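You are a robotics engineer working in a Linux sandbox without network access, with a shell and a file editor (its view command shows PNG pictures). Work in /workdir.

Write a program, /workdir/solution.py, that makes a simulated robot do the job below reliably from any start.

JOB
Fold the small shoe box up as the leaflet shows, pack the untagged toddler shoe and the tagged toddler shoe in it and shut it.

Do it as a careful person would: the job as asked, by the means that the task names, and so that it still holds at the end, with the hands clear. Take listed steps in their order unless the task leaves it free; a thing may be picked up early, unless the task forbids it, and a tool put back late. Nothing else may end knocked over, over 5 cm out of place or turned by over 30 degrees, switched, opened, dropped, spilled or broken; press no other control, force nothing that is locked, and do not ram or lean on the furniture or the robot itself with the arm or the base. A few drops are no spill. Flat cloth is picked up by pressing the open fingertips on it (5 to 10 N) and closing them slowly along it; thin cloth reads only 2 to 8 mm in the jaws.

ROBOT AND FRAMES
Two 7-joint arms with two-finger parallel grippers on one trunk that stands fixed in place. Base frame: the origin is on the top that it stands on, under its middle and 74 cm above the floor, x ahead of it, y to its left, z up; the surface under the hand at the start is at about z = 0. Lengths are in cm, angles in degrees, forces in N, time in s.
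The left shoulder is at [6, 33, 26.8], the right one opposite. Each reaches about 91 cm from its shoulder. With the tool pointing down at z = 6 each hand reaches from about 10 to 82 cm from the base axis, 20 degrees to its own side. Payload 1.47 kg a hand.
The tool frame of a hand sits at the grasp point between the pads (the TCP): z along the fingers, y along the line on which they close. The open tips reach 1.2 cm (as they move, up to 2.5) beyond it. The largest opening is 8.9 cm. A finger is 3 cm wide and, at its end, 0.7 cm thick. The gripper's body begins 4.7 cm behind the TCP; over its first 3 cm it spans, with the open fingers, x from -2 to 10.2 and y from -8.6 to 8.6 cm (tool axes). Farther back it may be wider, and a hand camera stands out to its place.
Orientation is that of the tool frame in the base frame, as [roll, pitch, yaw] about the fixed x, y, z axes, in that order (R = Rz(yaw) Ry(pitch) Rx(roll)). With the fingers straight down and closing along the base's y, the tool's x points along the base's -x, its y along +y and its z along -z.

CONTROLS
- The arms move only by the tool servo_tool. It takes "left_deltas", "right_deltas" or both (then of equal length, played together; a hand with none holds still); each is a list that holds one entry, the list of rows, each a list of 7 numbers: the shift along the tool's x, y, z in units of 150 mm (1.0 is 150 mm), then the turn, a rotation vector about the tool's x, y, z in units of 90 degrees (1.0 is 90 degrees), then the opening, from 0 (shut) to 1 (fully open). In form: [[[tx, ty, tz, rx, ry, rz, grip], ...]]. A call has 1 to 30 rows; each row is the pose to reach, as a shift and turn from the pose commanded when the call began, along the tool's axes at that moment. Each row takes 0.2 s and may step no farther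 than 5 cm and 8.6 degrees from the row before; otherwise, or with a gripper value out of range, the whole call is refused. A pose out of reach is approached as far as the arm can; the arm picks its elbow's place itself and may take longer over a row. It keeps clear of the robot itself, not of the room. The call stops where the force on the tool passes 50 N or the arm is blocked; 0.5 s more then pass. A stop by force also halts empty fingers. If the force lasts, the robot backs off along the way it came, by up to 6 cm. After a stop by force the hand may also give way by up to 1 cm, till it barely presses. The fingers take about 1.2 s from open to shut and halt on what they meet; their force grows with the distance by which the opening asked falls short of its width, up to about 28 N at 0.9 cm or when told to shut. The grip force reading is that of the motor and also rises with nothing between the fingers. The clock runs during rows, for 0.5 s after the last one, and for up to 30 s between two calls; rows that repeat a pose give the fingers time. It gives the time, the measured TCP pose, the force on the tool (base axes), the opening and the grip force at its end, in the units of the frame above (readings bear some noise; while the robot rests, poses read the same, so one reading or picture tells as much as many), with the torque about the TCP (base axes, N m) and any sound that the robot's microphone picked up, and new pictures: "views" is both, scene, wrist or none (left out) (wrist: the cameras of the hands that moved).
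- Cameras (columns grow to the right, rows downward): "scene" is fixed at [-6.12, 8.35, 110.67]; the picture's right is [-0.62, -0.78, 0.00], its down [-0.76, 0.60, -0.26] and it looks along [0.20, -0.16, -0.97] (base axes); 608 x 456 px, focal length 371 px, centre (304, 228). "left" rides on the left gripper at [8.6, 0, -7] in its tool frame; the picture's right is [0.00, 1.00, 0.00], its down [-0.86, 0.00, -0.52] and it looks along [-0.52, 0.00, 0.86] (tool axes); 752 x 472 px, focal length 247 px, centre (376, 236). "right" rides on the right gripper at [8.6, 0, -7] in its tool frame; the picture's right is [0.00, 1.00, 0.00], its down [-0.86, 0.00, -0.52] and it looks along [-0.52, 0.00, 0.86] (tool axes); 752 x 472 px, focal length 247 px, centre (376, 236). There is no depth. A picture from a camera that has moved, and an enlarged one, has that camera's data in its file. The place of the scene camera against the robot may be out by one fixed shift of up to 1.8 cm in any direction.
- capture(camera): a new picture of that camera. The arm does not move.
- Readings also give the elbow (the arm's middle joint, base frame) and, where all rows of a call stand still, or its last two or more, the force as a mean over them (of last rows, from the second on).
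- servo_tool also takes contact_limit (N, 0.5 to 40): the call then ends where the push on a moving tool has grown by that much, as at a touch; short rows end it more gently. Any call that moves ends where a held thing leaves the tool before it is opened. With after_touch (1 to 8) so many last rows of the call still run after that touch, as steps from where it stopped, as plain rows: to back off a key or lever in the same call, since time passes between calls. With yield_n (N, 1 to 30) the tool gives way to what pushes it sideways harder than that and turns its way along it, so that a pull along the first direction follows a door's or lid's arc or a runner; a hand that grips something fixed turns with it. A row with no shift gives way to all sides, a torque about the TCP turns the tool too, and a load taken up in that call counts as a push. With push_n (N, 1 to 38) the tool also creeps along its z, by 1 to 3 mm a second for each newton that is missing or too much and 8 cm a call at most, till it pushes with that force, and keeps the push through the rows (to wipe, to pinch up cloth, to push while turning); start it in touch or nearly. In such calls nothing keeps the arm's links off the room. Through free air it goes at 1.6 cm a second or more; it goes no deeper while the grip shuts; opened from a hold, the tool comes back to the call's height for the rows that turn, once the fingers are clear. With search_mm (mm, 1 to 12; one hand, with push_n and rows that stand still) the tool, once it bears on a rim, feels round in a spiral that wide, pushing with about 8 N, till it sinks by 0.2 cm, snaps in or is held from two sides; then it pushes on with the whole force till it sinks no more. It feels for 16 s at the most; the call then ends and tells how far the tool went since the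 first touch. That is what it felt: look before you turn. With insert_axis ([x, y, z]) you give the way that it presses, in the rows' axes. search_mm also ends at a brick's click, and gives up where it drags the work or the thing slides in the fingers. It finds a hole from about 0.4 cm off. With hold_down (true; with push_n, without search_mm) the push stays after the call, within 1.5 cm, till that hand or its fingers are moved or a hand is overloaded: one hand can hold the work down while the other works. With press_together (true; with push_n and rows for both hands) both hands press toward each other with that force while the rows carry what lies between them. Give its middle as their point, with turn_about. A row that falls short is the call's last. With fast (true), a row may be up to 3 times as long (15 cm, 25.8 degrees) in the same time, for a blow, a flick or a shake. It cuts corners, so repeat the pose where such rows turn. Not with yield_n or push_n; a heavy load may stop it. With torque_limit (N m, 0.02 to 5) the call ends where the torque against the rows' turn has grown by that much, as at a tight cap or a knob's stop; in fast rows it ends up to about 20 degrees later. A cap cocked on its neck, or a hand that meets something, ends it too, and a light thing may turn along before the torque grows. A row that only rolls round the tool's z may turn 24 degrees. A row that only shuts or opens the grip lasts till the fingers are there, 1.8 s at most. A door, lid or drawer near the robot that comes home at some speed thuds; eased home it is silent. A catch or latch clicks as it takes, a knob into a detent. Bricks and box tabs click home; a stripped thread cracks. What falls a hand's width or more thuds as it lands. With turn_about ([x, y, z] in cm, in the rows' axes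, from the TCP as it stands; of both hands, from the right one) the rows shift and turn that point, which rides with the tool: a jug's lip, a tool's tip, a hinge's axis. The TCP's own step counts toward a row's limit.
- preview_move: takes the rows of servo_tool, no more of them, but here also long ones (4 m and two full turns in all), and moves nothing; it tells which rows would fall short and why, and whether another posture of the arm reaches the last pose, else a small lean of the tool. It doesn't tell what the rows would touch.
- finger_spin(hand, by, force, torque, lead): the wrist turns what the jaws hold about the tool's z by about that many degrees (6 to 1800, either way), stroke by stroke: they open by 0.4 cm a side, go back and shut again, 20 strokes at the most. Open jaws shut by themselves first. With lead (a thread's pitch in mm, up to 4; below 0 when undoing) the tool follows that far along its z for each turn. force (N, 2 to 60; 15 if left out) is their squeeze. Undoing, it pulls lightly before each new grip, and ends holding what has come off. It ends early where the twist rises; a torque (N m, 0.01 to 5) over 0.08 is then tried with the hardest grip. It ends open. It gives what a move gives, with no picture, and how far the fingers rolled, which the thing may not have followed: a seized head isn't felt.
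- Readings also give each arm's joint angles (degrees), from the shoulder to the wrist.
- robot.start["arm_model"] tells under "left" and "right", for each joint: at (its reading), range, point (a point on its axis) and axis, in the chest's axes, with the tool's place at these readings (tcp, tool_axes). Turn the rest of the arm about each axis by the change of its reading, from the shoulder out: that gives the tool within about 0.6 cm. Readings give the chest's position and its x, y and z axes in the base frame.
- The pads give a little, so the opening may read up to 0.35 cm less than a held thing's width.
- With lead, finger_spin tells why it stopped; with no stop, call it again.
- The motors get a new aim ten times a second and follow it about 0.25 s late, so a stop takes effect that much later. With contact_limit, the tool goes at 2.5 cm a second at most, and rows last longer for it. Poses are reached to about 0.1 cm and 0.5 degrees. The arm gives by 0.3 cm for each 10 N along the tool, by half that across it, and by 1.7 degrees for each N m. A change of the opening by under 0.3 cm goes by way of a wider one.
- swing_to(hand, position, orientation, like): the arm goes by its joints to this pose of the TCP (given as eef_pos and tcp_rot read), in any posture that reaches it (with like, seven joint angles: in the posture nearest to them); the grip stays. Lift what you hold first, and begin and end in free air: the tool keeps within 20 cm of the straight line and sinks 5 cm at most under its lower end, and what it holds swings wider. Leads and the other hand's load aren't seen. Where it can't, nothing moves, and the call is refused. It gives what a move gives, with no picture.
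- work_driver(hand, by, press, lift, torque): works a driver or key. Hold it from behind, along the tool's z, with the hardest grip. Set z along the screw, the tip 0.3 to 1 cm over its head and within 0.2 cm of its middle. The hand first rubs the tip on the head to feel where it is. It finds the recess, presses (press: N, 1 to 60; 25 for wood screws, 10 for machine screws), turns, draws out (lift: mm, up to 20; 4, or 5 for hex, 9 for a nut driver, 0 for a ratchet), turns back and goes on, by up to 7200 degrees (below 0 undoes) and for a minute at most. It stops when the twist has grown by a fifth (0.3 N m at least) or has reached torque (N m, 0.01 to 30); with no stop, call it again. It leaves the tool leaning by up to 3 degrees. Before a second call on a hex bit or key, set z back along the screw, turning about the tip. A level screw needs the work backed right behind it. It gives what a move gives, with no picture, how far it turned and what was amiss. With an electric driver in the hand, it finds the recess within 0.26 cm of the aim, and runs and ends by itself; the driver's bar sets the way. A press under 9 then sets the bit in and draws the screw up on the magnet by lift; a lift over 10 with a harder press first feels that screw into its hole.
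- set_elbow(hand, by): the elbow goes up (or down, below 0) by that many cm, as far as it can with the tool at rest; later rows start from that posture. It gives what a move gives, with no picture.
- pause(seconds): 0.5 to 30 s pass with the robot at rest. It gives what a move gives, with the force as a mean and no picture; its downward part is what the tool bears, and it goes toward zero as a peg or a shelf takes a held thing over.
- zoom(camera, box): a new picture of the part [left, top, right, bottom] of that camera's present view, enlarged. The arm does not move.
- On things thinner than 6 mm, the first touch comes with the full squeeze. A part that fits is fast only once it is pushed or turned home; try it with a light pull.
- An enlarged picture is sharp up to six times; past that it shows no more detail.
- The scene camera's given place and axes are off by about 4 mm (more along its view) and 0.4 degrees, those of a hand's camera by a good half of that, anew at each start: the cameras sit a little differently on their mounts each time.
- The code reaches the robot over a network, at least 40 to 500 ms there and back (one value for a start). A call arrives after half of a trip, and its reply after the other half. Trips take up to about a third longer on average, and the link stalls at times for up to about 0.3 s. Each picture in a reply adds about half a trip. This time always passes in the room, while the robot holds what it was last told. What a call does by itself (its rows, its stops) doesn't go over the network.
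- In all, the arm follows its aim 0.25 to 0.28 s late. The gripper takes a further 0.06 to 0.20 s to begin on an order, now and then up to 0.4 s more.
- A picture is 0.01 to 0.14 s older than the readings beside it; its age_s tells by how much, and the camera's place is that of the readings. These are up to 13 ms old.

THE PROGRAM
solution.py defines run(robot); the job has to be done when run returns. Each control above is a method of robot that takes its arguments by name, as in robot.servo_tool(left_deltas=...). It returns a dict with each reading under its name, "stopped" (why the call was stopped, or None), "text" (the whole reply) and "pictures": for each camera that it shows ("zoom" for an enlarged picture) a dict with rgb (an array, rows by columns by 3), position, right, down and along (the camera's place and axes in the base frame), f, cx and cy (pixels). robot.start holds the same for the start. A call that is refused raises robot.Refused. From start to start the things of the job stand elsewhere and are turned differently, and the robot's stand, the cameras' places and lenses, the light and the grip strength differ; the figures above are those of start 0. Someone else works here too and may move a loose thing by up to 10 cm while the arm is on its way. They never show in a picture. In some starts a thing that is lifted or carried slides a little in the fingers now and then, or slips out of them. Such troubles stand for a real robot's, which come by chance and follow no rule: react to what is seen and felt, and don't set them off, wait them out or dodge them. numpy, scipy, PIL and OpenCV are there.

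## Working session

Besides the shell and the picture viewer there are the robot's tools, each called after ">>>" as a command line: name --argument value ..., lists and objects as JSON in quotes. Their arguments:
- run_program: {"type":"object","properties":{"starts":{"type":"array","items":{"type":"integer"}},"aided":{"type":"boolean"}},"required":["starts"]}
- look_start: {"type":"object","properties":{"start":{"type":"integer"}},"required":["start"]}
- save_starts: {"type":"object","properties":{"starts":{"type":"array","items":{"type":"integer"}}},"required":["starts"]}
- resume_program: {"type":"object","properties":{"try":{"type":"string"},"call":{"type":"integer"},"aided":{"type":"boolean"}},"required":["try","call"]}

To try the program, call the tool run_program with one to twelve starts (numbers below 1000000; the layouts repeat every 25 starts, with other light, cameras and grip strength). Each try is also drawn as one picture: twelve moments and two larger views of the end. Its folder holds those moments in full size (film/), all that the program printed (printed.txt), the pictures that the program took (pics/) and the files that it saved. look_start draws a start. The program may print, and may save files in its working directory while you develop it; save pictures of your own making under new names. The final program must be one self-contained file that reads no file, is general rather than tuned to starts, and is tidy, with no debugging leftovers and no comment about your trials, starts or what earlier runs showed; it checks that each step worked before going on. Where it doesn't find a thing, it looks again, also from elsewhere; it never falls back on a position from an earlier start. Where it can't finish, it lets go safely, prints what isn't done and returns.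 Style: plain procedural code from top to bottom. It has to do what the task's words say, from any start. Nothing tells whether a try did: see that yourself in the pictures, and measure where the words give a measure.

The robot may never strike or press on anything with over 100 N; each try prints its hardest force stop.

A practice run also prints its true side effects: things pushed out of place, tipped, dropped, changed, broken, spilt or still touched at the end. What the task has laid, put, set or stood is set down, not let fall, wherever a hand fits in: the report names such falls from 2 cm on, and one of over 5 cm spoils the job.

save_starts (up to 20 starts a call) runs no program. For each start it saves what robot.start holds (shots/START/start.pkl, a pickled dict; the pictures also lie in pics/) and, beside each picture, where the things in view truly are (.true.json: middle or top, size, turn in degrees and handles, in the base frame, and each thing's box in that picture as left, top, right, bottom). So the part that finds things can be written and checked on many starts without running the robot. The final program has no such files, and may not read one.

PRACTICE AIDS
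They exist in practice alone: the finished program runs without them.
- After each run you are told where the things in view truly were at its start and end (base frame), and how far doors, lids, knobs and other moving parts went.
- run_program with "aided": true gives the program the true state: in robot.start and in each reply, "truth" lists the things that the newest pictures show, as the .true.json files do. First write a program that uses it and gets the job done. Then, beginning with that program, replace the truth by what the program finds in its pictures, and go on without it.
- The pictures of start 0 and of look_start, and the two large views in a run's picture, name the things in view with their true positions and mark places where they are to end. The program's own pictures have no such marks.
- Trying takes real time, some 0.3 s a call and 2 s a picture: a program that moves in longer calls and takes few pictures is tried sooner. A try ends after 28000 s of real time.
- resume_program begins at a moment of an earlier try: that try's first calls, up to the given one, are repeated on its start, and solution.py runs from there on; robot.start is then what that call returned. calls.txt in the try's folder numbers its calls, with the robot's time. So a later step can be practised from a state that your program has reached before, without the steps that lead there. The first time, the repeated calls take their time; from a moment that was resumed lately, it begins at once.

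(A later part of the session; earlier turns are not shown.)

```bash
cd /workdir && cat src/1_base.py src/2_plan.py
```

```text
"""Fold a shoe box from its flat blank, pack two toddler shoes in it and shut it.

The hand cameras map the table and follow the box by fitting a model of its panels. For each step the
program judges where the two arms have room, drags the box there if need be, makes the fold and looks
at the result.
"""
import re
from contextlib import suppress

import cv2
import numpy as np
from scipy.optimize import minimize
from scipy.spatial.transform import Rotation as Rot

S = {}                      # everything the program knows at the moment
HANDS = ('left', 'right')
TIP = 2.43                  # shut fingertips beyond the TCP
OPEN = 8.88
RANDOM = np.random.default_rng(1)


class Stuck(Exception):
    """The job cannot be carried on."""


    """A step went wrong: the hands let go, and it is tried anew."""


# ---------------------------------------------------------------- geometry

def A(*v):
    return np.array(v, float)


X, Y, Z = np.eye(3)


def cos(a):
    return np.cos(np.radians(a))


def sin(a):
    return np.sin(np.radians(a))


def norm(v):
    return np.linalg.norm(v, axis=-1, keepdims=True)


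def dot(a, b):
    return (a * b).sum(-1, keepdims=True)


def unit(v):
    return np.asarray(v, float) / (norm(v) + 1e-9)


def square(v, z):
    return unit(v - dot(v, z) * z)


def wrap(a):
    return (a + 180) % 360 - 180


def rot(axis, deg):
    return Rot.from_rotvec(np.radians(deg)[..., None] * unit(axis)).as_matrix()


def frame(z, x):
    z = unit(z)
    x = square(np.asarray(x, float), z)
    return np.column_stack([x, np.cross(z, x), z])


def turn(Ra, Rb):
    return Rot.from_matrix(Ra.T @ Rb).as_rotvec()


def tip(g):
    """How far the fingertips reach beyond the TCP at the opening g."""
    return -3.2 + np.sqrt(5.7 ** 2 - (g * OPEN / 2 - .85) ** 2)


# ---------------------------------------------------------------- robot calls

def other(h):
    return HANDS[h == 'left']


def measured(h):
    r = S['reply']
    return A(*r[h + '_eef_pos']), Rot.from_euler('xyz', r[h + '_tcp_rot'], degrees=True).as_matrix()


def joints(h):
    return A(*S['reply'][h + '_joint angles'])


def force(h):
    return A(*S['reply'].get(h + '_mean force', S['reply'][h + '_wrist_force']))


def width(h):
    return S['reply'][h + '_width']


def call(name, **kw):
    r = getattr(S['robot'], name)(**kw)
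    if 'left_eef_pos' in r:
        S['reply'] = r
    S['clicks'] += (r.get('heard') or '').count('click')
    return r


def go(h, *path, v=4., w=8., hold=0, sync=False, feel=False, **kw):
    """Lead a hand through poses (position, axes, opening; None keeps a value), v cm and w degrees a row.
    If it is held up, that gives False where it was to feel its way, and else ends the step."""
    rows, a = [], S[h]
    for goal in path:
        b = [old if new is None else new for old, new in zip(a, (*goal, None, None))]
        d = turn(a[1], b[1])
        n = int(max(np.linalg.norm(b[0] - a[0]) / v, np.degrees(np.linalg.norm(d)) / w)) + 1
        rows += [(a[0] + (b[0] - a[0]) * t, a[1] @ Rot.from_rotvec(d * t).as_matrix(), a[2] + (b[2] - a[2]) * t)
                 for t in np.arange(1, n + 1) / n]
        a = b
    rows += rows[-1:] * hold
    while rows:
        p0, R0, _ = S[h]
        deltas = [[*(R0.T @ (p - p0) / 15).tolist(), *(turn(R0, R) / (np.pi / 2)).tolist(), float(np.clip(g, 0, 1))]
                  for p, R, g in rows[:30]]
        try:
            r = call('servo_tool', views='none', **{h + '_deltas': [deltas]}, **kw)
        except S['robot'].Refused as refusal:
            raise Again(str(refusal))
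        why = r['stopped'] or ''
        if 'held thing left' in why and S['load'] != h:
            rows = rows[max(int(re.search(r'row (\d+)', why)[1]) - 2, 0):]
            S[h] = *measured(h), rows[0][2]
            if S['holder'] and S['holder'][0] != h:         # any stop takes the other hand's push away
                bear_down()
            continue
        S[h], rows = rows[:30][-1], rows[30:]
        if 'as far as the arm can' in r['text'] and norm(measured(h)[0] - S[h][0]) > 1.5:
            why = why or 'out of reach'
        if why or 'push_n' in kw or (sync and not rows):
            S[h] = *measured(h), S[h][2]
        if why and not feel:
            raise Again('the %s hand was held up: %s' % (h, why))
        if why:
            return False
    return True


def bear_down():
    """Bring the push of the hand that holds the box down up to its mark."""
    h, push = S['holder']
    for _ in range(4):
        missing = push - force(h)[2]
        if missing > 3:
            go(h, (S[h][0] - missing / 28 * Z,), v=.25, hold=2)


def grip(h, g, hold=2):
    go(h, (None, None, g), hold=hold)


def lift(h, dz):
    go(h, (S[h][0] + dz * Z,), hold=1, sync=True, feel=True)


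# ---------------------------------------------------------------- the blank
# Box frame: u across the base, v toward the lid, z up. A place is (x, y, yaw) of that frame.

def mirrored(*half):
    return A(*half, *[(-u, v) for u, v in half[::-1]])


# name: (parent, point on the crease, outward direction, outline when flat)
PANELS = {
    'base': (None, (0, 0), (1, 0), mirrored((8.05, -5.7), (8.05, 5.7))),
    'front': ('base', (0, -5.7), (0, -1), mirrored((0, -11), (.75, -11.3), (1.1, -12.1), (7.85, -12.1), (7.85, -5.7))[:-1]),
    'back': ('base', (0, 5.7), (0, 1), mirrored((7.85, 5.7), (7.85, 12.17))),
    'lid': ('back', (0, 12.17), (0, 1), mirrored((7.25, 12.17), (7.25, 23.27))),
    'tuck': ('lid', (0, 23.27), (0, 1), mirrored((6.85, 23.27), (6.85, 27.4), (6.1, 28.6), (4.9, 29.15))),
}
for s in (1, -1):
    EAR = A((7.8, 5.8), (13.15, 5.8), (13.15, 10.35), (10.7, 11.75), (7.8, 12))
    PANELS['front ear', s] = 'front', (7.8 * s, 0), (s, 0), EAR * (s, -1)
    PANELS['back ear', s] = 'back', (7.8 * s, 0), (s, 0), EAR * (s, 1)
    PANELS['wing', s] = 'lid', (7.25 * s, 0), (s, 0), A((7.25, 12.2), (9.15, 12.85), (11, 14.4), (12.85, 17), (12.85, 20.85), (7.25, 22.85)) * (s, 1)
    for name, parent, u0, u1, v in (('outer', 'base', 8.05, 14.45, 5.82), ('top', ('outer', s), 14.45, 14.92, 5.6), ('inner', ('top', s), 14.92, 21.3, 5.35)):
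        PANELS[name, s] = parent, (u0 * s, 0), (s, 0), A((u0, -v), (u1, -v), (u1, v), (u0, v)) * (s, 1)


def panels(fold):
    """The corners of each panel in the box frame, with the creases at the angles in fold."""
    moved, out = {None: (np.eye(3), .09 * Z)}, {}
    for name, (parent, point, way, outline) in PANELS.items():
        R, t = moved[parent]
        Q, point = rot(A(way[1], -way[0], 0), fold.get(name, 0)), A(*point, 0)
        R, t = moved[name] = R @ Q, t + R @ (point - Q @ point)
        out[name] = outline @ R[:, :2].T + t
    return out


def card_points(*folds):
    pts = []
    for fold in folds:
        for corners in panels(fold).values():
            for a, b in zip(corners, np.roll(corners, 1, 0)):
                pts += [*np.linspace(a, b, int(np.linalg.norm(a - b) / 3) + 2), (a + b) / 4 + corners.mean(0) / 2]
    pts = A(*pts)
    return pts[np.unique(np.round(pts / 1.5), axis=0, return_index=True)[1]]


def placed(places, p, R=None):
    """Box-frame points p (and axes R) at each of the places."""
    B = rot(Z, places[:, 2])
    P = places[:, None] * (1, 1, 0) + p @ np.swapaxes(B, 1, 2)
    return P if R is None else (P, B[:, None] @ R)


def world(q, place=None):
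    place = S['place'] if place is None else place
    B = rot(Z, place[2])
    return place * (1, 1, 0) + B @ q[0], B @ q[1], q[2]


def pose(point, R, g=0, on=None):
    """The pose that puts a point of the tool (the middle between the tips by default) at this point."""
    return A(*point) - R @ (tip(g) * Z if on is None else on), R, g


def raised(q, dz=9):
    return q[0] + dz * Z, q[1], q[2]


# ---------------------------------------------------------------- room for the arms

SHOULDER = {'left': A(6, 33, 26.8), 'right': A(6, -33, 26.8)}
# Spheres (x, y, z, radius in the tool frame) round the fingers, gripper, camera and wrist
BALLS = A((0, 0, .5, 1.8), (0, 0, .5, 1.8), (0, 0, .5, 1.8), (0, 3.2, -3.6, 2), (0, -3.2, -3.6, 2), (.4, 2.3, -7.5, 3.3), (.4, -2.3, -7.5, 3.3),
          (0, 1.3, -12.5, 4), (0, -1.3, -12.5, 4), (-4.3, 0, -10.2, 2.3), (9.2, 0, -8.3, 2.4), (5.8, 0, -11, 1.3),
          (0, 0, -18.5, 4.2), (0, 0, -24.7, 4.8))
RADII = np.r_[BALLS[:, 3], 5.5, 6, 6, 6.5, 8, 6.5]      # then four on the forearm, the elbow and the upper arm
WRIST, ELBOW = 14, 18
CORNER = A(-40, -90, 0)
GRID = np.stack(np.meshgrid(np.arange(130), np.arange(190), indexing='ij'), -1) + CORNER[:2]


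def distances(mask):
    outside, inside = (cv2.distanceTransform(m.astype(np.uint8), cv2.DIST_L2, 5) for m in (~mask, mask))
    return outside - inside - .5 + mask


def disc(x, y, r):
    return norm(GRID - (x, y))[..., 0] - r


def field(things, out=np.float32(99)):
    """Distance to the nearest of the things (footprint distances, height) on a 1 cm grid."""
    for d, top in things:
        d, up = np.float32(d[..., None]), np.arange(70, dtype=np.float32) - np.float32(top)
        out = np.minimum(out, np.where(up > 0, np.hypot(np.maximum(d, 0), up), d))
    return out


def footprint(shoe):
    d = (GRID - shoe['place'][:2]) @ rot(Z, shoe['place'][2])[:2, :2]
    return np.hypot(np.maximum(np.abs(d[..., 0]) - 3.7, 0), d[..., 1]) - 2.3


def set_room(wanted=None):
    """What the arms and the card have to keep off. On the way to a wanted shoe, the box counts too."""
    things = [(footprint(shoe), 5.5) for shoe in S['shoes'] if shoe is not wanted and not in_box(shoe)]
    if wanted and S['fold'].get('front') and not in_box(wanted):
        for corners in panels(S['fold']).values():
            mask = np.zeros(GRID.shape[:2], np.uint8)
            cv2.fillPoly(mask, [np.int32(placed(S['place'][None], corners)[0] - CORNER + .5)[:, 1::-1]], 1)
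            things += [(distances(mask > 0), corners[:, 2].max())] * bool(corners[:, 2].max() > 1)
    S['loose'] = field(things + [(S['wall'] - GRID[..., 1], 200)], S['fixed'])
    S['room'] = field([(disc(0, 0, 3), 200), (disc(0, 0, 5.5), 10), (disc(6, 0, 4), 9)], S['loose'])


def from_box(shoe):
    """A shoe's place in the box frame."""
    d = shoe['place'] - S['place']
    return A(*d[:2] @ rot(Z, S['place'][2])[:2, :2], wrap(d[2]))


def lane_place(v):
    return A(*placed(S['place'][None], v * Y[None])[0, 0, :2], S['place'][2])


def in_box(shoe):
    return 'lane' in shoe or (S['fold'].get(('outer', -1), 0) > 70 and (np.abs(from_box(shoe)[:2]) < 5).all())


def gap(P, name='room'):
    i = np.clip(P - CORNER + .5, 0, (129, 189, 69)).astype(int)
    return S[name][i[..., 0], i[..., 1], i[..., 2]]


def base_gap(P, h, r=6.8, top=30):
    return np.hypot(norm(P[..., :2] - SHOULDER[h][:2])[..., 0], np.maximum(P[..., 2] - top, 0)) - r


def card_room(places, pts):
    """Flat card slides under the robot's feet; raised card has to keep off them."""
    high = placed(places, pts[pts[:, 2] > .6])
    return np.minimum(gap(placed(places, pts), 'loose').min(1), np.min([gap(high), *[base_gap(high, h) for h in HANDS]], 0).min(1, initial=99))


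def arm_balls(h, P, R, g, elbow, wrist):
    b = BALLS[:, :3].copy()
    b[:5] += g * A((0, 0, -1), (0, 4.2, -1), (0, -4.2, -1), (0, 3.6, -2.2), (0, -3.6, -2.2))
    links = [wrist + (elbow - wrist) * t for t in (0, .25, .5, .75, 1)] + [(elbow + SHOULDER[h]) / 2]
    return np.concatenate([P[..., None, :] + b @ np.swapaxes(R, -1, -2), np.stack(links, -2)], -2)


def free_room(h, balls):
    near = balls[..., :WRIST + 2, :]
    shoulder = norm(near - SHOULDER[other(h)] - 4 * Z)[..., 0] - 14.5
    shoulder[..., :WRIST] = np.minimum(shoulder[..., :WRIST], norm(near[..., :WRIST, :] - SHOULDER[h])[..., 0] - 9)
    bases = (np.min([base_gap(near, h, 5.5), base_gap(near, other(h)), shoulder], 0) - RADII[:WRIST + 2]).min(-1)
    return np.minimum(np.minimum((gap(balls) - RADII).min(-1), bases), (S['wall'] - 12.5 - balls[..., ELBOW, 1]) * 2)


def apart(a, b):
    d = norm(a[..., 1:, None, :] - b[..., None, 1:, :])[..., 0] - RADII[1:, None] - RADII[1:]
    return d.min((-1, -2))


def reach(h, P, R, g, swivel):
    """Margin, wrist roll and body spheres of an arm at tool poses, its elbow swung out by swivel."""
    z = R[..., 2]
    flange = P - 24.68 * z - SHOULDER[h]
    m = square(flange * (1, 1, 0), z)
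    for _ in range(4):
        wrist = flange - 7.6 * m
        D, a = norm(wrist), unit(wrist)
        n = square(Z, a)
        n = n * cos(swivel) + np.cross(a, n) * sin(swivel)
        upper = np.arccos(np.clip((D * D - 346.5) / (59.54 * D), -1, 1))
        fore = np.arccos(np.clip((D * D + 346.5) / (70.22 * D), -1, 1)) + .2225
        f = a * np.cos(fore) - n * np.sin(fore)
        f = f - dot(f, z) * z
        m = square(f * np.sign(dot(f, m)) + .15 * m, z)
    balls = arm_balls(h, P, R, g, SHOULDER[h] + 29.77 * (a * np.cos(upper) + n * np.sin(upper)), SHOULDER[h] + wrist)
    roll = np.arctan2(dot(m, R[..., 1]), dot(m, R[..., 0]))[..., 0]
    return np.minimum(np.min([D - 14.5, 63 - D, wrist[..., :1] + D / 4], 0)[..., 0], free_room(h, balls)), roll, balls


def path_room(h, P, R, g, swivel):
    """The same over paths (the last axis but the coordinates), on which the wrist cannot flip."""
    m, roll, balls = reach(h, P, R, g, swivel)
    roll = np.degrees(np.abs(np.unwrap(roll))).max(-1)
    return np.minimum(np.minimum(m.min(-1), (170 - roll) / 5), 3) - abs(swivel) / 40, balls


def ways(h, places, options):
    """For each option (what, key poses) and swivel: margins and body spheres at the places."""
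    out = []
    for option in options[h] if isinstance(options, dict) else options:
        keys = option[1]
        P, R = placed(places, A(*[q[0] for q in keys]), A(*[q[1] for q in keys]))
        out += [(*path_room(h, P, R, max(q[2] for q in keys), swivel), (h, *option, swivel)) for swivel in (0, -30, 30)]
    return out


def judge(step, places):
    """The best margin of a step (card, options of the working hand, of the holding hand) at each
    place, and the ways of the two hands that give it."""
    card, work, aid = step
    limit = card_room(places, card) + 1.5
    best, how = np.full(len(places), -99.), np.empty(len(places), object)
    ok = np.flatnonzero(limit > 0)
    for h in HANDS:
        helpers = ways(other(h), places[ok], aid)
        for m, balls, way in ways(h, places[ok], work):
            for m2, balls2, way2 in helpers or [(m, None, None)]:
                both = np.minimum(np.minimum(m, m2), limit[ok])
                k = np.flatnonzero(both > np.maximum(best[ok], -2))
                both = both[k]
                if aid:
                    both = np.minimum(both, apart(balls[k], balls2[k, -1:]).min(1))
                up = both > best[ok[k]]
                best[ok[k[up]]] = both[up]
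                how[ok[k[up]]] = dict(work=way, aid=way2)
    return best, how


# ---------------------------------------------------------------- moving the arms through the room

def forward(h, q):
    """Tool pose, and points on and directions of the joint axes, at joint angles q."""
    m = S['model'][h]
    R, t, points, axes = np.broadcast_to(np.eye(3), (*q.shape[:-1], 3, 3)), 26.8 * Z, [], []
    for k in range(7):
        p, Q = A(*m['point'][k]), rot(m['axis'][k], q[..., k] - m['at'][k])
        points.append(R @ p + t)
        axes.append(R @ A(*m['axis'][k]))
        t, R = t + (R @ (p - Q @ p)[..., None])[..., 0], R @ Q
    return R @ A(*m['tcp']) + t, R @ A(*m['tool_axes']).T, A(*points), A(*axes)


def posture(h, p, R, swivel):
    balls = reach(h, p, R, 0, swivel)[2]
    wrist = balls[WRIST] - SHOULDER[h]
    low, high = A(*S['model'][h]['range']).T
    found = []
    for roll in (-110, 110):
        q = A(-np.sign(SHOULDER[h][1]) * np.degrees(np.arctan2(wrist[1], wrist[0])), 0, 0, 120, 0, 60, roll)
        for weight in [1] * 25 + [1e-3] * 10:
            P, Q, points, axes = forward(h, q)
            e = np.r_[(p - P) / 30, Rot.from_matrix(R @ Q.T).as_rotvec(), weight * (balls[ELBOW] - points[3]) / 30]
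            J = np.vstack([np.cross(axes, P - points).T / 30, axes.T,
                           weight * np.cross(axes, points[3] - points).T / 30 * (np.arange(7) < 3)])
            d = np.linalg.solve(J.T @ J + 1e-3 * np.eye(7), J.T @ e)
            q = np.clip(q + np.degrees(d) * min(1, .4 / (np.abs(d).max() + 1e-9)), low + 1, high - 1)
        found.append((np.linalg.norm(e[:6]) * 100 + (abs(q[2]) + abs(q[4])) / 90, tuple(q)))
    return A(*min(found)[1])


def body(h, q):
    P, R, points, _ = forward(h, q)
    return arm_balls(h, P, R, S[h][2], points[3], points[5])


def posture_room(h, q):
    """Clearances of an arm from the room, the card, the table and the other arm, and of the shoe it holds."""
    b = body(h, q)
    card = placed(S['place'][None], card_points(S['fold']))[0]
    card = card[card[:, 2] > 1]
    near = norm(b[:, :WRIST, None] - card)[..., 0].min(-1, initial=99)
    load = np.min([gap(b[:, 0]), b[:, 0, 2], near[:, 0]], 0) - (8.5 if S['load'] == h else 0)
    return np.stack([free_room(h, b), (near - RADII[:WRIST]).min(-1), (b[..., 2] - RADII).min(-1) - 2,
                     apart(b, body(other(h), joints(other(h)))), load], -1)


def swing(h, q):
    """Take an arm to joint angles, in shorter steps where the robot refuses the long one."""
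    p, R = forward(h, q)[:2]
    try:
        stopped = call('swing_to', hand=h, position=p.tolist(), like=q.tolist(),
                       orientation=Rot.from_matrix(R).as_euler('xyz', degrees=True).tolist())['stopped']
    except S['robot'].Refused as refusal:
        if np.abs(q - joints(h)).max() < 25:
            raise Again(str(refusal))
        swing(h, (q + joints(h)) / 2)
        return swing(h, q)
    S[h] = *measured(h), S[h][2]
    if stopped or (S['load'] == h and width(h) < 1.5):
        raise Again('the %s arm met something or lost its load' % h)


def transfer(h, goal, swivel=0):
    """Take a hand by its joints to a pose in free air, round whatever is in the way, keeping a load low."""
    if abs(goal[2] - S[h][2]) > .01:
        grip(h, goal[2], 0)
    q0, q1 = joints(h), posture(h, goal[0], goal[1], swivel)
    low, high = A(*S['model'][h]['range']).T
    m0, m1 = posture_room(h, A(q0, q1)) - .3
    t = np.linspace(0, 1, 9)[:, None]
    part = np.r_[t, t + 1, t + 2] / 3
    enough = np.minimum(2.2, np.minimum(m0 + 5 * part ** 2, m1 + 5 * (1 - part) ** 2))
    best = np.inf, None, 0
    for n, spread in enumerate((0, 10, 10, 20, 20, 30, 30, 40, 40, 20, 12, 8, 5)):
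        around = np.linspace(q0, q1, 4) if n < 9 else best[3]
        via = around + RANDOM.normal(0, spread, (40 if spread else 1, 4, 7)) * A(0, 1, 1, 0)[:, None]
        via[:, 1:3] = np.clip(via[:, 1:3], np.maximum(low + 3, (-180, -70, -180, 30, -100, 0, -180)), high - 8)
        q = (via[:, :3, None] * (1 - t) + via[:, 1:, None] * t).reshape(-1, 7)
        room = posture_room(h, q).reshape(len(via), *enough.shape)
        lack = np.maximum(enough - room, 0).max((1, 2))
        height = forward(h, q)[0][:, 2].reshape(len(via), -1).max(1) if S['load'] == h else 0
        cost = lack + 1e-4 * np.abs(np.diff(via, axis=1)).sum((1, 2)) + height / 50
        k = np.argmin(cost)
        if cost[k] < best[0]:
            best = cost[k], via[k, 1:] if spread or np.abs(q1 - q0).max() > 90 else [q1], (np.minimum(enough, 0) - room[k]).max(), via[k]
        if not lack[k] and (S['load'] != h or not spread):
            break
    if best[2] > 1 or m1[0] < -2.5:
        raise Again('no free way for the %s arm' % h)
    for q in best[1]:
        swing(h, q)


def way_balls(way, places=None):
    h, _, keys, swivel = way
    P, R = placed(S['place'][None] if places is None else places, A(*[q[0] for q in keys]), A(*[q[1] for q in keys]))
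    return reach(h, P, R, max(q[2] for q in keys), swivel)[2].reshape(-1, len(RADII), 3)


def park(h, balls):
    """Take an idle arm out of the way of the other one, whose body will pass through these spheres."""
    now = body(h, joints(h))
    if apart(now, balls).min() > 6:
        return
    spots = [(SHOULDER[h] * (1, 1, 0) + r * out + z * Z, frame(-Z, out)) for z in (38, 50) for r in (24, 34)
             for a in range(-100, 101, 25) for out in [A(cos(a), sin(a), 0)]]
    m, _, there = reach(h, A(*[q[0] for q in spots]), A(*[q[1] for q in spots]), 1, 0)
    score = np.minimum(np.minimum(m, 3), apart(there[:, None], balls).min(1) / 3) + np.minimum(m, 0) * 5 - norm(there - now).mean((1, 2)) / 100
    transfer(h, (*spots[np.argmax(score)], S[h][2]))
```

```bash
cd /workdir && cat src/3_see.py
```

```text
# ---------------------------------------------------------------- pictures

def blur(image, sigma=1):
    return cv2.GaussianBlur(image.astype(np.float32), (0, 0), sigma)


def opened(mask, size):
    return cv2.morphologyEx(mask.astype(np.uint8), cv2.MORPH_OPEN, np.ones((size, size), np.uint8)) > 0


def blobs(mask, least):
    _, index, stats, _ = cv2.connectedComponentsWithStats(mask.astype(np.uint8), connectivity=4)
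    return [index == k for k in np.argsort(-stats[:, 4]) if k and stats[k, 4] >= least]


def labelled(name, picture):
    """A picture's camera and its maps of card, table, shoe and tag, told apart by hue."""
    red, green, blue = np.log(blur(picture['rgb'][:415 if name in HANDS else None], .7) + 8).transpose(2, 0, 1)
    a, b = red - green, green - blue
    wood = (a > .03) & (a < .35) & (b > .15) & (b < .7) & (red > 4)
    a0, b0 = (np.median(a[wood]), np.median(b[wood])) if wood.mean() > .02 else (.15, .3)
    warm = (b > b0 * .45) & (a > a0 - .13) & (red > 3.2) & ((a > a0 - .03) | (b < b0 + .15))
    card = warm & (a > a0 + .24)
    maps = dict(card=card, table=warm & ~card, shade=red, blue=(a + b < a0 + b0 - .65) & (blue > 3.2))
    return dict({k: blur(m) for k, m in maps.items()}, name=name, eye=A(*picture['position']), f=picture['f'],
                axes=A(picture['right'], picture['down'], picture['along']), centre=A(picture['cx'], picture['cy']) - .5)


def snap(name):
    return labelled(name, call('capture', camera=name)['pictures'][name])


def project(view, P, mounts=None):
    """Pixels of points, and the pixels per cm there. The mounts are the hand cameras' shifts and turns."""
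    d = (P - view['eye']) @ view['axes'].T
    if view['name'] in HANDS:
        mount = (S['mounts'] if mounts is None else mounts).reshape(2, 6)[HANDS.index(view['name'])]
        d = d + mount[:3] + np.cross(np.radians(mount[3:]), d)
    scale = view['f'] / np.maximum(d[..., 2:], 1)
    return d[..., :2] * scale + view['centre'], scale


def read(image, pixels):
    i = np.rint(pixels).astype(int)
    k = np.clip(i, 0, np.subtract(image.shape[::-1], 1))
    return image[k[..., 1], k[..., 0]] * (i == k).all(-1)


def outline_samples():
    """Weights that turn the panels' corners into points along their edges and into the edges' directions."""
    corners = np.eye(sum(len(p[3]) for p in PANELS.values()))
    points, along, owner, first = [], [], [], 0
    for k, (*_, outline) in enumerate(PANELS.values()):
        for i in range(len(outline)):
            j = (i + 1) % len(outline)
            length = np.linalg.norm(outline[j] - outline[i])
            n, way = int(length / .7) + 1, corners[first + j] - corners[first + i]
            points += [corners[first + i] + way * (m + .5) / n for m in range(n)]
            along += [way / length] * n
            owner += [k + 1] * n
        first += len(outline)
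    return A(*points), A(*along), np.array(owner)


EDGES, ALONG, OWNER = outline_samples()


def corners_at(place, fold):
    return placed(place[None], np.concatenate([*panels(fold).values()]))[0]


def painted(view, corners, mounts=None):
    """Which panel each pixel would show (0 for none)."""
    P = EDGES @ corners
    pixels = project(view, P, mounts)[0]
    image = np.zeros(view['card'].shape, np.uint8)
    middles = {k: P[OWNER == k].mean(0) for k in range(1, len(PANELS) + 1)}
    for k in sorted(middles, key=lambda k: (middles[k][2] > .5, -np.linalg.norm(middles[k] - view['eye']))):
        cv2.fillPoly(image, [np.int32(pixels[OWNER == k] * 16)], k, shift=4)
    return image


def matches(view, corners, mounts, span):
    """Seek the card's edges within span cm of the model's. Gives the samples found, their normals and their
    offsets in pixels, and how many samples of the silhouette the picture contradicts."""
    P, image = EDGES @ corners, painted(view, corners, mounts)
    pixels, scale = project(view, P, mounts)
    normal = unit(project(view, P + .1 * ALONG @ corners, mounts)[0] - pixels)[:, ::-1] * (1, -1)
    normal[read(image, pixels + 2 * normal) == OWNER] *= -1
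    beyond = read(image, pixels + 3 * normal)
    k = np.flatnonzero((read(image, pixels - 2 * normal) == OWNER) & (beyond != OWNER) & ((beyond == 0) | (P[:, 2] > 1)))
    step = np.maximum(span * scale[k] / 12, .5)
    line = pixels[k, None] + (step * np.arange(-15, 16))[..., None] * normal[k, None]
    card, table, shade = (cv2.remap(view[m], np.float32(line), None, cv2.INTER_LINEAR) if len(k) else line[..., 0] for m in ('card', 'table', 'shade'))
    rim = beyond[k, None] == 0
    inner = card[:, 4:-2] * np.tanh(3 * np.abs(shade[:, 4:-2] - shade[:, 2:-4]))
    score = card[:, 2:-4] * np.where(rim, table[:, 4:-2], inner) * np.where(rim, card[:, :-6] * table[:, 6:], 1)
    best = np.argmax(score * (1 - np.linspace(-.6, .6, 25) ** 2), 1)
    found = score[np.arange(len(k)), best] > .35
    wrong = rim[:, 0] & ((table[:, 3] > .7) | (card[:, -4] > .7))
    return k[found], normal[k[found]], ((best - 12) * step[:, 0])[found], rim[found, 0], wrong.sum()


def fit(views, place, fold, spans=(2, 1.5, 1, .7, .5, .5), calibrate=False):
    """Adjust the box's place, its bent creases and perhaps the cameras' mounts to the edges in the views."""
    names = [k for k in fold if fold[k] and k not in S['locked']]
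    x = start = np.r_[place, [fold[k] for k in names], S['mounts']]
    n = 3 + len(names)
    prior = np.diag(np.r_[.5, .5, .05, [.04] * len(names), [1e6] * 12])
    if calibrate:
        prior[n:, n:] = S['mounts known']

    def corners_of(x):
        return corners_at(x[:3], {**fold, **dict(zip(names, x[3:n]))})
    for span in spans:
        trials = [x, *(x + .01 * np.eye(len(x))[:None if calibrate else n])]
        corners = [corners_of(t) for t in trials[:n + 1]]
        corners += corners[:1] * (len(trials) - n - 1)
        known, pull, right, wrong = prior.copy(), prior @ (start - x), 0, 0
        for view in views:
            k, normal, offset, rim, bad = matches(view, corners[0], x[n:], span)
            moved = A(*[dot(project(view, EDGES[k] @ c, t[n:])[0], normal)[:, 0] for c, t in zip(corners, trials)])
            J = np.pad((moved[1:] - moved[0]).T / .01, ((0, 0), (0, len(x) + 1 - len(trials))))
            scale = project(view, EDGES[k] @ corners[0], x[n:])[1][:, 0]
            weight = np.where(rim, 1, .4) / (2 + (.2 * scale) ** 2) / (1 + (offset / (1 + .3 * span * scale)) ** 2) ** 2
            known, pull = known + J.T * weight @ J, pull + J.T * weight @ offset
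            right, wrong = right + rim.sum(), wrong + bad
        x = x + np.linalg.solve(known, pull)
    spread = np.linalg.inv(known)
    return dict(place=x[:3], fold=dict(zip(names, x[3:n])), mounts=x[n:], known=np.linalg.inv(spread[n:, n:]), right=right, wrong=wrong,
                doubt=np.sqrt(np.diag(spread)[:3] @ (1, 1, .04)))


def misfit(views, place, fold):
    """How badly evenly shaded panels at this place and fold would paint the views."""
    corners, cost = corners_at(place, fold), 0
    for view in views:
        index, card, table, shade = (m[::2, ::2].ravel() for m in (painted(view, corners), view['card'], view['table'], view['shade']))
        level = np.bincount(index, card * shade) / (np.bincount(index, card) + 1e-6)
        cost += np.where(index > 0, table + card * np.minimum(np.abs(shade - level[index]), .6), card).sum()
    return cost


def seen(views, P, *names):
    """For each of the named maps, the number of views in which each of the points falls on it."""
    pixels = [project(view, P)[0] for view in views]
    return [sum(read(view[name], at) for view, at in zip(views, pixels)) for name in names]


def find_box(views, fold):
    """The best fit of the box anywhere on the table."""
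    card, table = seen(views, np.dstack([GRID, GRID[..., 0] * 0]), 'card', 'table')
    found = blobs(opened((card > table + .5) & (S['room'][..., 0] > -3), 4), 100)
    if not found:
        return None
    pts = card_points(fold)
    trials = np.stack(np.meshgrid(*[np.arange(-10, 11, 2.)] * 2, np.arange(-180, 180, 10.)), -1).reshape(-1, 3)
    trials[:, :2] += GRID[found[0]].mean(0) - placed(trials * Z, pts.mean(0)[None])[:, 0, :2]
    card, table = seen(views, placed(trials, pts[::2]), 'card', 'table')
    score, fits = (card - 2 * table).sum(1), []
    for _ in range(4):
        best = trials[np.argmax(score)]
        fits.append(fit(views, best, fold, (3, 2, 1.5, 1, .7, .5)))
        score[np.abs(wrap(trials[:, 2] - best[2])) < 25] = -np.inf
    return max(fits, key=lambda f: f['right'] - f['wrong'])


HALF_SHOE = A((-5.7, .4, 1), (-4.9, 1.6, .3), (-2.5, 2.3, .3), (4, 1.9, .1), (5.5, .9, .3), (5.4, 1, 1.4), (4, 1.9, 1.4), (-2.5, 2.3, 1.4),
              (-5.1, 1, 2.2), (1.8, 1.1, 5), (4.2, 1.4, 4.6), (5.3, .4, 4.8))
COLLAR = [9, 10, 11, 21, 22, 23]


def shoe_points(place, roll=0):
    """The hull of a shoe that stands (or lies on its side, by roll), its heel toward the place's first axis."""
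    P = np.r_[HALF_SHOE, HALF_SHOE * (1, -1, 1)] @ rot(X, roll).T
    return placed(place[None], P - (0, P[:, 1].min() + P[:, 1].max(), 0) * Y / 2 - P[:, 2].min() * Z)[0]


def inside(view, P, image):
    """The sum of an image over the outline of a convex body, in square cm."""
    pixels, scale = project(view, P)
    low, high = np.clip([pixels.min(0), pixels.max(0) + 2], 0, image.shape[::-1]).astype(int)
    if (high <= low).any() or scale.max() > 60:
        return 0.
    mask = np.zeros((high - low)[::-1], np.uint8)
    cv2.fillConvexPoly(mask, cv2.convexHull(np.int32((pixels - low) * 16)), 1, shift=4)
    return (image[low[1]:high[1], low[0]:high[0]] * mask).sum() / scale.mean() ** 2


def fit_shoe(views, xy):
    """The shoe near xy, or None: blue within its outline and not round it, orange at its collar."""
    def blue(P):
        return sum(inside(v, P, v['blue']) for v in views)
    views = [v for v in views if inside(v, shoe_points(A(*xy, 0)), v['blue']) > 2]
    collars = [v['card'] * ~opened(v['card'] > .5, int(1.5 * project(v, A(*xy, 4))[1][0]) | 1) for v in views]
    gains = [.3 + .7 * v['blue'] - 1.3 * (v['table'] + v['card']) + c for v, c in zip(views, collars)]

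    def loss(place, roll):
        P = shoe_points(place, roll)
        return -sum(inside(v, P, g) + inside(v, P[COLLAR], c) for v, g, c in zip(views, gains, collars)) * (.9 if roll else 1)

    def refined(place, roll):
        simplex = place + np.r_[[0 * Z], np.diag((1.2, 1.2, 10))]
        best = minimize(loss, place, (roll,), 'Nelder-Mead', options=dict(initial_simplex=simplex, xatol=.1, fatol=.1, maxfev=80))
        return best.fun, tuple(best.x), roll
    if not views:
        return None
    place = A(*refined(min((A(*xy, yaw) for yaw in range(0, 360, 20)), key=lambda p: loss(p, 0)), 0)[1])
    starts = sorted(((place + (0, 0, yaw), roll) for yaw in (0, 180) for roll in (95, -95)), key=lambda s: loss(*s))
    _, place, roll = min(refined(*s) for s in [(place, 0), (place + 180 * Z, 0), starts[0]])
    P = shoe_points(A(*place), roll)
    toe = P[[8, 20]].mean(0) * .7 + P[[9, 21]].mean(0) * .3
    within, wider = blue(P), blue(P * 1.5 - P.mean(0) / 2)
    crowded = any('lane' in shoe for shoe in S['shoes']) and norm(xy - S['place'][:2]) < 9
    if within > 3.5 * len(views) and wider < (1.8 if crowded else 1.15) * within:
        return dict(place=A(*place), roll=roll, tag=np.median([seen([v], toe, 'shade') for v in views]))


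def find_shoes(views, where):
    """The shoes that show among the cells where."""
    blue, table = seen(views, np.dstack([GRID, np.full(where.shape, 2.5)]), 'blue', 'table')
    score, shoes = (blur(blue - table / 4, 1.5) - blur(blue, 6)) * where, []
    while score.max() > .08 and len(shoes) < 2:
        xy = GRID[score == score.max()][0]
        shoe = fit_shoe(views, xy)
        if shoe and all(norm(shoe['place'][:2] - s['place'][:2]) > 3.5 for s in shoes):
            shoes.append(shoe)
            score[footprint(shoe) < 2] = 0
        score[disc(*xy, 5) < 0] = 0
    return shoes


def map_room(views):
    """Find the walls at the table's edges, the shoes, and what else stands on the table."""
    for view in views:
        view['floor'] = np.float32(sum(blobs(opened(view['card'] + view['table'] > .8, 7), 15000), 0 * view['card']))
    floor, blue = seen(views, np.dstack([GRID, 0 * GRID[..., 0]]), 'floor', 'blue')
    x, y = GRID.transpose(2, 0, 1)
    free = (floor > 0) & (x > 8)
    wide = opened(free, 7)
    far, S['wall'] = x[wide].max(), y[wide].max() + 1
    S['table'] = (x > 2) & (x < far) & (y < S['wall']) & (y > y[wide].min())
    shoes = find_shoes(views, S['table'])
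    solid = ~free & (x > 18) & (y < S['wall'] - 1) & (x < far - 1)
    for shoe in shoes:
        solid &= footprint(shoe) > 3
    solid = np.maximum.accumulate(sum(blobs(solid, 60), 0 * x) > 0)
    tall = np.maximum.accumulate(opened(solid & (cv2.dilate(blue, np.ones((5, 5))) < .5) & (x < far - 6), 4))
    S['fixed'] = field([(distances(solid), 16), (distances(tall), 27), (far - 1 - x, 200)])
    S['shoes'] = sorted(shoes, key=lambda shoe: shoe['tag'])
    set_room()


# ---------------------------------------------------------------- looking

def view_of(xy, height, earlier):
    """A picture from above a spot, taken from where the earlier ones were not."""
    aside = np.r_[np.zeros((24, 2)), RANDOM.normal(0, 9, (200, 2))]
    P = np.c_[xy + aside, height + RANDOM.uniform(0, 1, len(aside)) * norm(aside)[:, 0]]
    R = rot(Z, np.arange(len(P)) * 15.) @ frame(-Z, X)
    best = -np.inf, None, None, None
    for h in HANDS:
        m, roll, balls = reach(h, P, R, 1, 0)
        score = 3 * np.minimum(m, 2.5) - norm(aside)[:, 0] / 4 - norm(balls - body(h, joints(h))).mean((1, 2)) / 20 - 9 * (np.abs(roll) > 2.8)
        for view in earlier:
            score -= np.maximum(4 - norm(P + R @ (8.6, 0, -7) - view['eye'])[:, 0] / 4, 0)
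        k = np.argmax(score)
        if score[k] > best[0]:
            best = score[k], h, (P[k], R[k], 1), balls[k]
    _, h, goal, balls = best
    sight = balls.copy()
    sight[:WRIST, 2] -= height - 10
    park(other(h), A(balls, sight))
    transfer(h, goal)
    return snap(h)


def trusted(f):
    return f and f['wrong'] < .3 * f['right'] and f['doubt'] < .35


def look(expected=None, views=None):
    """Find the box's place and creases. The creases that are expected to have moved are sought at all angles."""
    views = views or [snap(h) for h in HANDS]
    before = {**dict.fromkeys(expected or (), 0), **S['fold']}
    after = {**before, **(expected or {})}
    for attempt in range(5):
        found = []
        for fold in (after, before)[:1 + bool(expected)]:
            f = fit(views, S['place'], fold)
            f = f if trusted(f) or not attempt else find_box(views, fold) or f
            found.append((misfit(views, f['place'], {**fold, **f['fold']}), f['place'], {**fold, **f['fold']}))
        _, place, fold = min(found, key=lambda f: f[0])
        for name in expected or ():
            fold[name] = min([fold[name], *np.arange(-30 * (name == 'lid'), 136, 7.5)],
                             key=lambda a: misfit(views, place, {**fold, name: a}) + 3 * abs(a - fold[name]))
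        unsure = expected and attempt < 2 and abs(misfit(views, place, before) - misfit(views, place, after)) < 150
        f = fit(views, place, fold, calibrate=not fold.get('back'))
        if trusted(f) and not unsure:
            S.update(place=f['place'], fold={**fold, **f['fold']})
            if not fold.get('back'):
                S.update({'mounts': f['mounts'], 'mounts known': f['known']})
            return
        middle = placed(S['place'][None], card_points(after).mean(0)[None])[0, 0, :2]
        views = views[-1:] + [view_of(middle if attempt < 3 else A(28, 8), 32 + 3 * attempt, views)]
    raise Stuck('the box cannot be made out')


def look_at_shoe(shoe, views):
    """Find a shoe in these views, or else from above where it was, or else anywhere on the table."""
    others = [lane_place(s['lane']) if 'lane' in s else s['place'] for s in S['shoes'] if s is not shoe]
    for xy, height, radius in [(None, 0, 14), (shoe['place'][:2], 24, 25), (shoe['place'][:2], 38, 200)] + [(A(25, y), 40, 200) for y in (10, -30, 40)]:
        views = views if xy is None else [view_of(xy, height, views)]
        for found in find_shoes(views, S['table'] & (disc(*shoe['place'][:2], radius) < 0)) if views else ():
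            if all(norm(found['place'][:2] - place[:2]) > 3 for place in others):
                shoe.update(place=found['place'], roll=found['roll'])
                return set_room()
    raise Stuck('a shoe cannot be found')


def survey():
    """Look over the table from high up, until the blank and both shoes are found."""
    S['wall'] = max(49, S['left'][0][1] + 8)
    S['fixed'] = field([(32 - GRID[..., 0], 27), (58 - GRID[..., 0], 200)])
    set_room()
    for h in HANDS:
        lift(h, max(38 - S[h][0][2], 0))
    views = []
    for k, (h, x, y, way) in enumerate((('left', 32, 30, X), ('right', 26, -10, -X), ('right', 33, -14, X), ('right', 30, -40, X), ('left', 33, 12, X),
                                        ('right', 30, 5, -X), ('left', 30, 40, -Y), ('right', 24, -35, Y), ('left', 40, 5, Y))):
        goal = A(x, y, 40), frame(-Z, way), 1
        m, _, balls = reach(h, *goal, 0)
        if m > 0:
            with suppress(Again):
                park(other(h), balls[None])
                transfer(h, goal)
            views.append(snap(h))
        if k > 3:
            map_room(views)
            box = find_box(views, {})
            if trusted(box) and len(S['shoes']) == 2:
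                S['place'] = box['place']
                return look(views=views)
    raise Stuck('the blank or a shoe cannot be found')
```

```bash
cd /workdir && for r in 50 51; do echo == $r; cut -c1-190 runs/062_start$r/log.txt | awk '/outer/{f=1} f' | tail -60; done
```

```text
== 50
420 t794 == folding the crease ('outer', 1)
420 t794 drag r 4.0,-5.7,5.7 -> 29.8,14.3,-117.2
429 t813   hover r -0.1,-0.1,0.4 err(-0.1,-0.1,-0.0) r158 w6 d0.07
437 t827 look 29.6,14.3,-117.0 err(-0.1,-0.1,0.1) r418 w16 d0.05
440 t833 arranged m1.8 [('r', 0), ('l', 30)] cpu4
444 t838   hover l 0.0,0.2,-0.1 err(-0.1,0.0,0.0) r133 w5 d0.08
451 t848   hover r -0.2,-0.1,0.4 err(-0.1,-0.2,-0.1) r129 w5 d0.07
464 t870 look 29.5,14.5,-116.9 err(-0.1,-0.0,-0.1) r371 w16 d0.05 o+=38/38 i+=45/43
464 t870 == folding the crease ('outer', 1)
464 t870 drag r -4.0,-5.7,5.7 -> 38.3,6.2,117.9
471 t884   hover r -0.0,0.1,-0.2 err(-0.1,0.0,-0.2) r121 w7 d0.09
480 t905 look 38.3,6.3,117.8 err(-0.1,-0.1,0.1) r360 w19 d0.06 i+=50/43
481 t908 arranged m2.1 [('l', 0), ('r', 0)] cpu3
487 t916   hover l 0.1,0.1,0.0 err(-0.1,-0.0,0.1) r131 w3 d0.08
496 t928   hover r 0.1,-0.0,0.3 err(-0.1,-0.1,-0.3) r144 w2 d0.07
510 t955   hover l 0.1,-0.1,0.8 err(-0.2,-0.1,-0.2) r48 w3 d0.20
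520 t980   stop servo_tool ['left_'] stopped in row 4 (left hand): the held thing left the tool; the commanded pose is now the measured one
520 t980   heard click, click
523 t984   stop servo_tool ['left_'] stopped in row 3 (left hand): the held thing left the tool; the commanded pose is now the measured one
524 t985   stop servo_tool ['left_'] stopped in row 2 (left hand): the held thing left the tool; the commanded pose is now the measured one
528 t990   stop servo_tool ['left_'] stopped in row 2 (left hand): the held thing left the tool; the commanded pose is now the measured one
539 t1004 look 38.4,6.5,117.2 err(-0.1,-0.1,0.1) r176 w1 d0.08 back=90/91 tuck=74/61 w+=96/100 o+=89/90 t+=88/92 i+=90/87
539 t1004 == folding the crease ('outer', -1)
542 t1009 arranged m2.7 [('r', 0), ('l', 0)] cpu0
548 t1016   hover l 0.1,0.1,-0.0 err(-0.1,-0.0,0.0) r65 w0 d0.08
555 t1027   hover r -0.2,-0.1,0.1 err(-0.2,-0.1,0.0) r65 w6 d0.10
568 t1049 look 38.4,6.6,117.2 err(-0.1,-0.0,-0.1) r206 w25 d0.05 front=89/90 tuck=66/61 w+=95/94 o-=39/39 i-=44/42
568 t1049 == folding the crease ('outer', -1)
568 t1049 drag l -4.0,-5.7,5.7 -> 30.2,9.8,122.3
575 t1071   hover l -0.9,0.2,5.4 err(0.3,0.1,-2.2) r32 w0 d0.29
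583 t1085 look 30.0,10.1,122.3 err(0.0,0.0,-0.6) r186 w7 d0.08
586 t1091 arranged m0.5 [('r', 0), ('l', 0)] cpu14
590 t1095   hover l -0.1,0.0,0.7 err(-0.1,0.0,0.1) r52 w1 d0.11
600 t1110   hover r 0.1,-0.2,-0.2 err(-0.1,-0.1,-0.2) r43 w9 d0.22
616 t1142 look 30.0,10.0,123.1 err(-0.2,-0.0,-0.0) r117 w1 d0.07 back=85/90 be-=93/89 o-=65/65 t-=16/32 i-=90/75
620 t1151 arranged m0.5 [('r', 0), ('l', 0)] cpu0
624 t1155   hover l -0.0,0.0,0.1 err(-0.2,-0.0,-0.0) r62 w1 d0.11
632 t1167   hover r 0.1,-0.1,-0.6 err(-0.2,-0.1,-0.2) r45 w4 d0.13
649 t1200 look 30.0,9.8,123.7 err(-0.3,0.0,0.3) r135 w3 d0.06 back=87/84 t+=90/86 i+=90/93
653 t1208 arranged m0.5 [('r', 0), ('l', 0)] cpu0
657 t1212   hover l 0.1,0.1,-0.1 err(-0.2,0.1,0.1) r52 w1 d0.13
665 t1224   hover r 0.3,-0.1,0.2 err(-0.3,-0.1,-0.2) r42 w1 d0.12
678 t1251 look 30.3,9.8,124.1 err(-0.3,0.0,0.2) r151 w5 d0.06 lid=0/7
682 t1259 arranged m0.5 [('r', 0), ('l', 0)] cpu0
686 t1263   hover l 0.0,-0.0,0.0 err(-0.3,0.0,-0.1) r72 w2 d0.09
694 t1275   hover r 0.2,-0.1,-0.0 err(-0.2,-0.1,-0.6) r42 w2 d0.12
710 t1307 look 30.6,9.7,124.6 err(-0.2,0.0,0.6) r134 w7 d0.06
714 t1317 arranged m0.5 [('r', 0), ('l', 0)] cpu0
718 t1321   hover l 0.0,0.0,-0.3 err(-0.2,0.0,0.0) r57 w0 d0.12
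726 t1333   hover r 0.2,-0.1,-0.3 err(-0.3,-0.0,0.0) r44 w2 d0.13
743 t1367 look 30.8,9.6,124.4 err(-0.2,0.0,-0.1) r136 w6 d0.06 t+=90/81 i+=90/99
747 t1376 arranged m0.5 [('r', 0), ('l', 0)] cpu0
751 t1380   hover l 0.0,0.0,-0.1 err(-0.2,0.0,0.3) r64 w2 d0.11
759 t1392   hover r 0.2,-0.1,0.2 err(-0.2,-0.1,-0.2) r43 w3 d0.12
776 t1426 look 31.0,9.6,124.8 err(-0.3,0.0,0.3) r130 w8 d0.06 lid=0/12 w-=91/93
778 t1431 END
== 51
398 t760 == folding the crease ('outer', 1)
398 t760 drag l -4.0,-5.7,5.7 -> 35.3,17.9,114.0
404 t772   hover l 0.1,0.0,-0.1 err(0.1,0.0,-0.1) r110 w4 d0.10
412 t787 look 35.4,17.8,113.8 err(0.1,-0.1,-0.2) r338 w16 d0.05 i-=92/89
415 t794 arranged m2.2 [('l', 30), ('r', 0)] cpu3
419 t798   hover r 0.0,0.0,0.1 err(0.1,-0.0,-0.1) r116 w4 d0.07
426 t808   hover l -0.1,0.1,0.4 err(0.1,0.1,0.0) r130 w2 d0.07
439 t830 look 35.4,17.9,114.1 err(0.1,0.1,-0.1) r354 w10 d0.05 o+=39/40 i+=45/42
439 t830 == folding the crease ('outer', 1)
442 t836 arranged m2.3 [('l', 0), ('r', 0)] cpu0
448 t844   hover l 0.0,0.0,0.1 err(0.1,0.1,-0.1) r141 w5 d0.07
455 t855   hover r 0.0,-0.0,-0.4 err(0.1,-0.0,0.0) r142 w0 d0.06
469 t882   hover l 0.0,-0.0,0.6 err(-0.1,-0.1,-0.3) r51 w1 d0.23
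478 t906   stop servo_tool ['left_'] stopped in row 4 (left hand): the held thing left the tool; the commanded pose is now the measured one
478 t906   heard click, click
489 t919 look 34.8,17.9,111.7 err(0.0,-0.0,0.1) r203 w7 d0.07 back=90/90 tuck=76/62 be+=93/90 w+=98/100 o+=89/90 t+=87/92 i+=89/88
489 t919 == folding the crease ('outer', -1)
492 t924 arranged m2.7 [('r', 0), ('l', 0)] cpu0
498 t932   hover l 0.0,0.1,-0.1 err(0.0,0.0,0.0) r66 w2 d0.08
507 t947   hover r 0.0,-0.2,0.7 err(0.0,-0.1,0.4) r61 w5 d0.11
520 t969 look 34.9,18.0,111.5 err(0.1,0.0,-0.2) r228 w15 d0.05 front=90/91 tuck=66/62 w+=95/95 o-=38/39 i-=45/46
520 t969 == folding the crease ('outer', -1)
520 t969 drag l -4.0,-5.7,5.7 -> 33.0,23.6,126.4
527 t993   hover l -1.2,0.1,7.5 err(1.4,-0.2,-8.3) r38 w1 d0.27
535 t1006 look 32.2,24.9,126.4 err(0.2,-0.0,-0.9) r69 w6 d0.11
538 t1023 arranged m0.1 [('r', 0), ('l', 0)] cpu25
542 t1027   hover l -0.3,-0.0,1.1 err(0.0,-0.0,0.2) r79 w4 d0.09
550 t1038   hover r 0.4,0.0,-0.4 err(0.0,0.0,0.2) r45 w5 d0.23
559 t1062   stop servo_tool ['right'] stopped in row 4 (right hand): the force on the tool passed its limit at 65 N (the readings are from after the
559 t1062 AGAIN the right hand was held up: stopped in row 4 (right hand): the force on the tool passed its limit at 65 N (the readings are from after the stop); the  make_fold>roll_wall>go
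564 t1068   view_of 30.8,23.9 32 r87 w65 d0.09
570 t1078   view_of 30.8,23.9 35 r0 w72 d2.19
574 t1087   view_of 30.8,23.9 38 r0 w219 d2.19
578 t1093   view_of 28.0,8.0 41 r0 w206 d2.19
580 t1098   heard thud
584 t1104   view_of 28.0,8.0 44 r49 w28 d0.47
588 t1113 END
```

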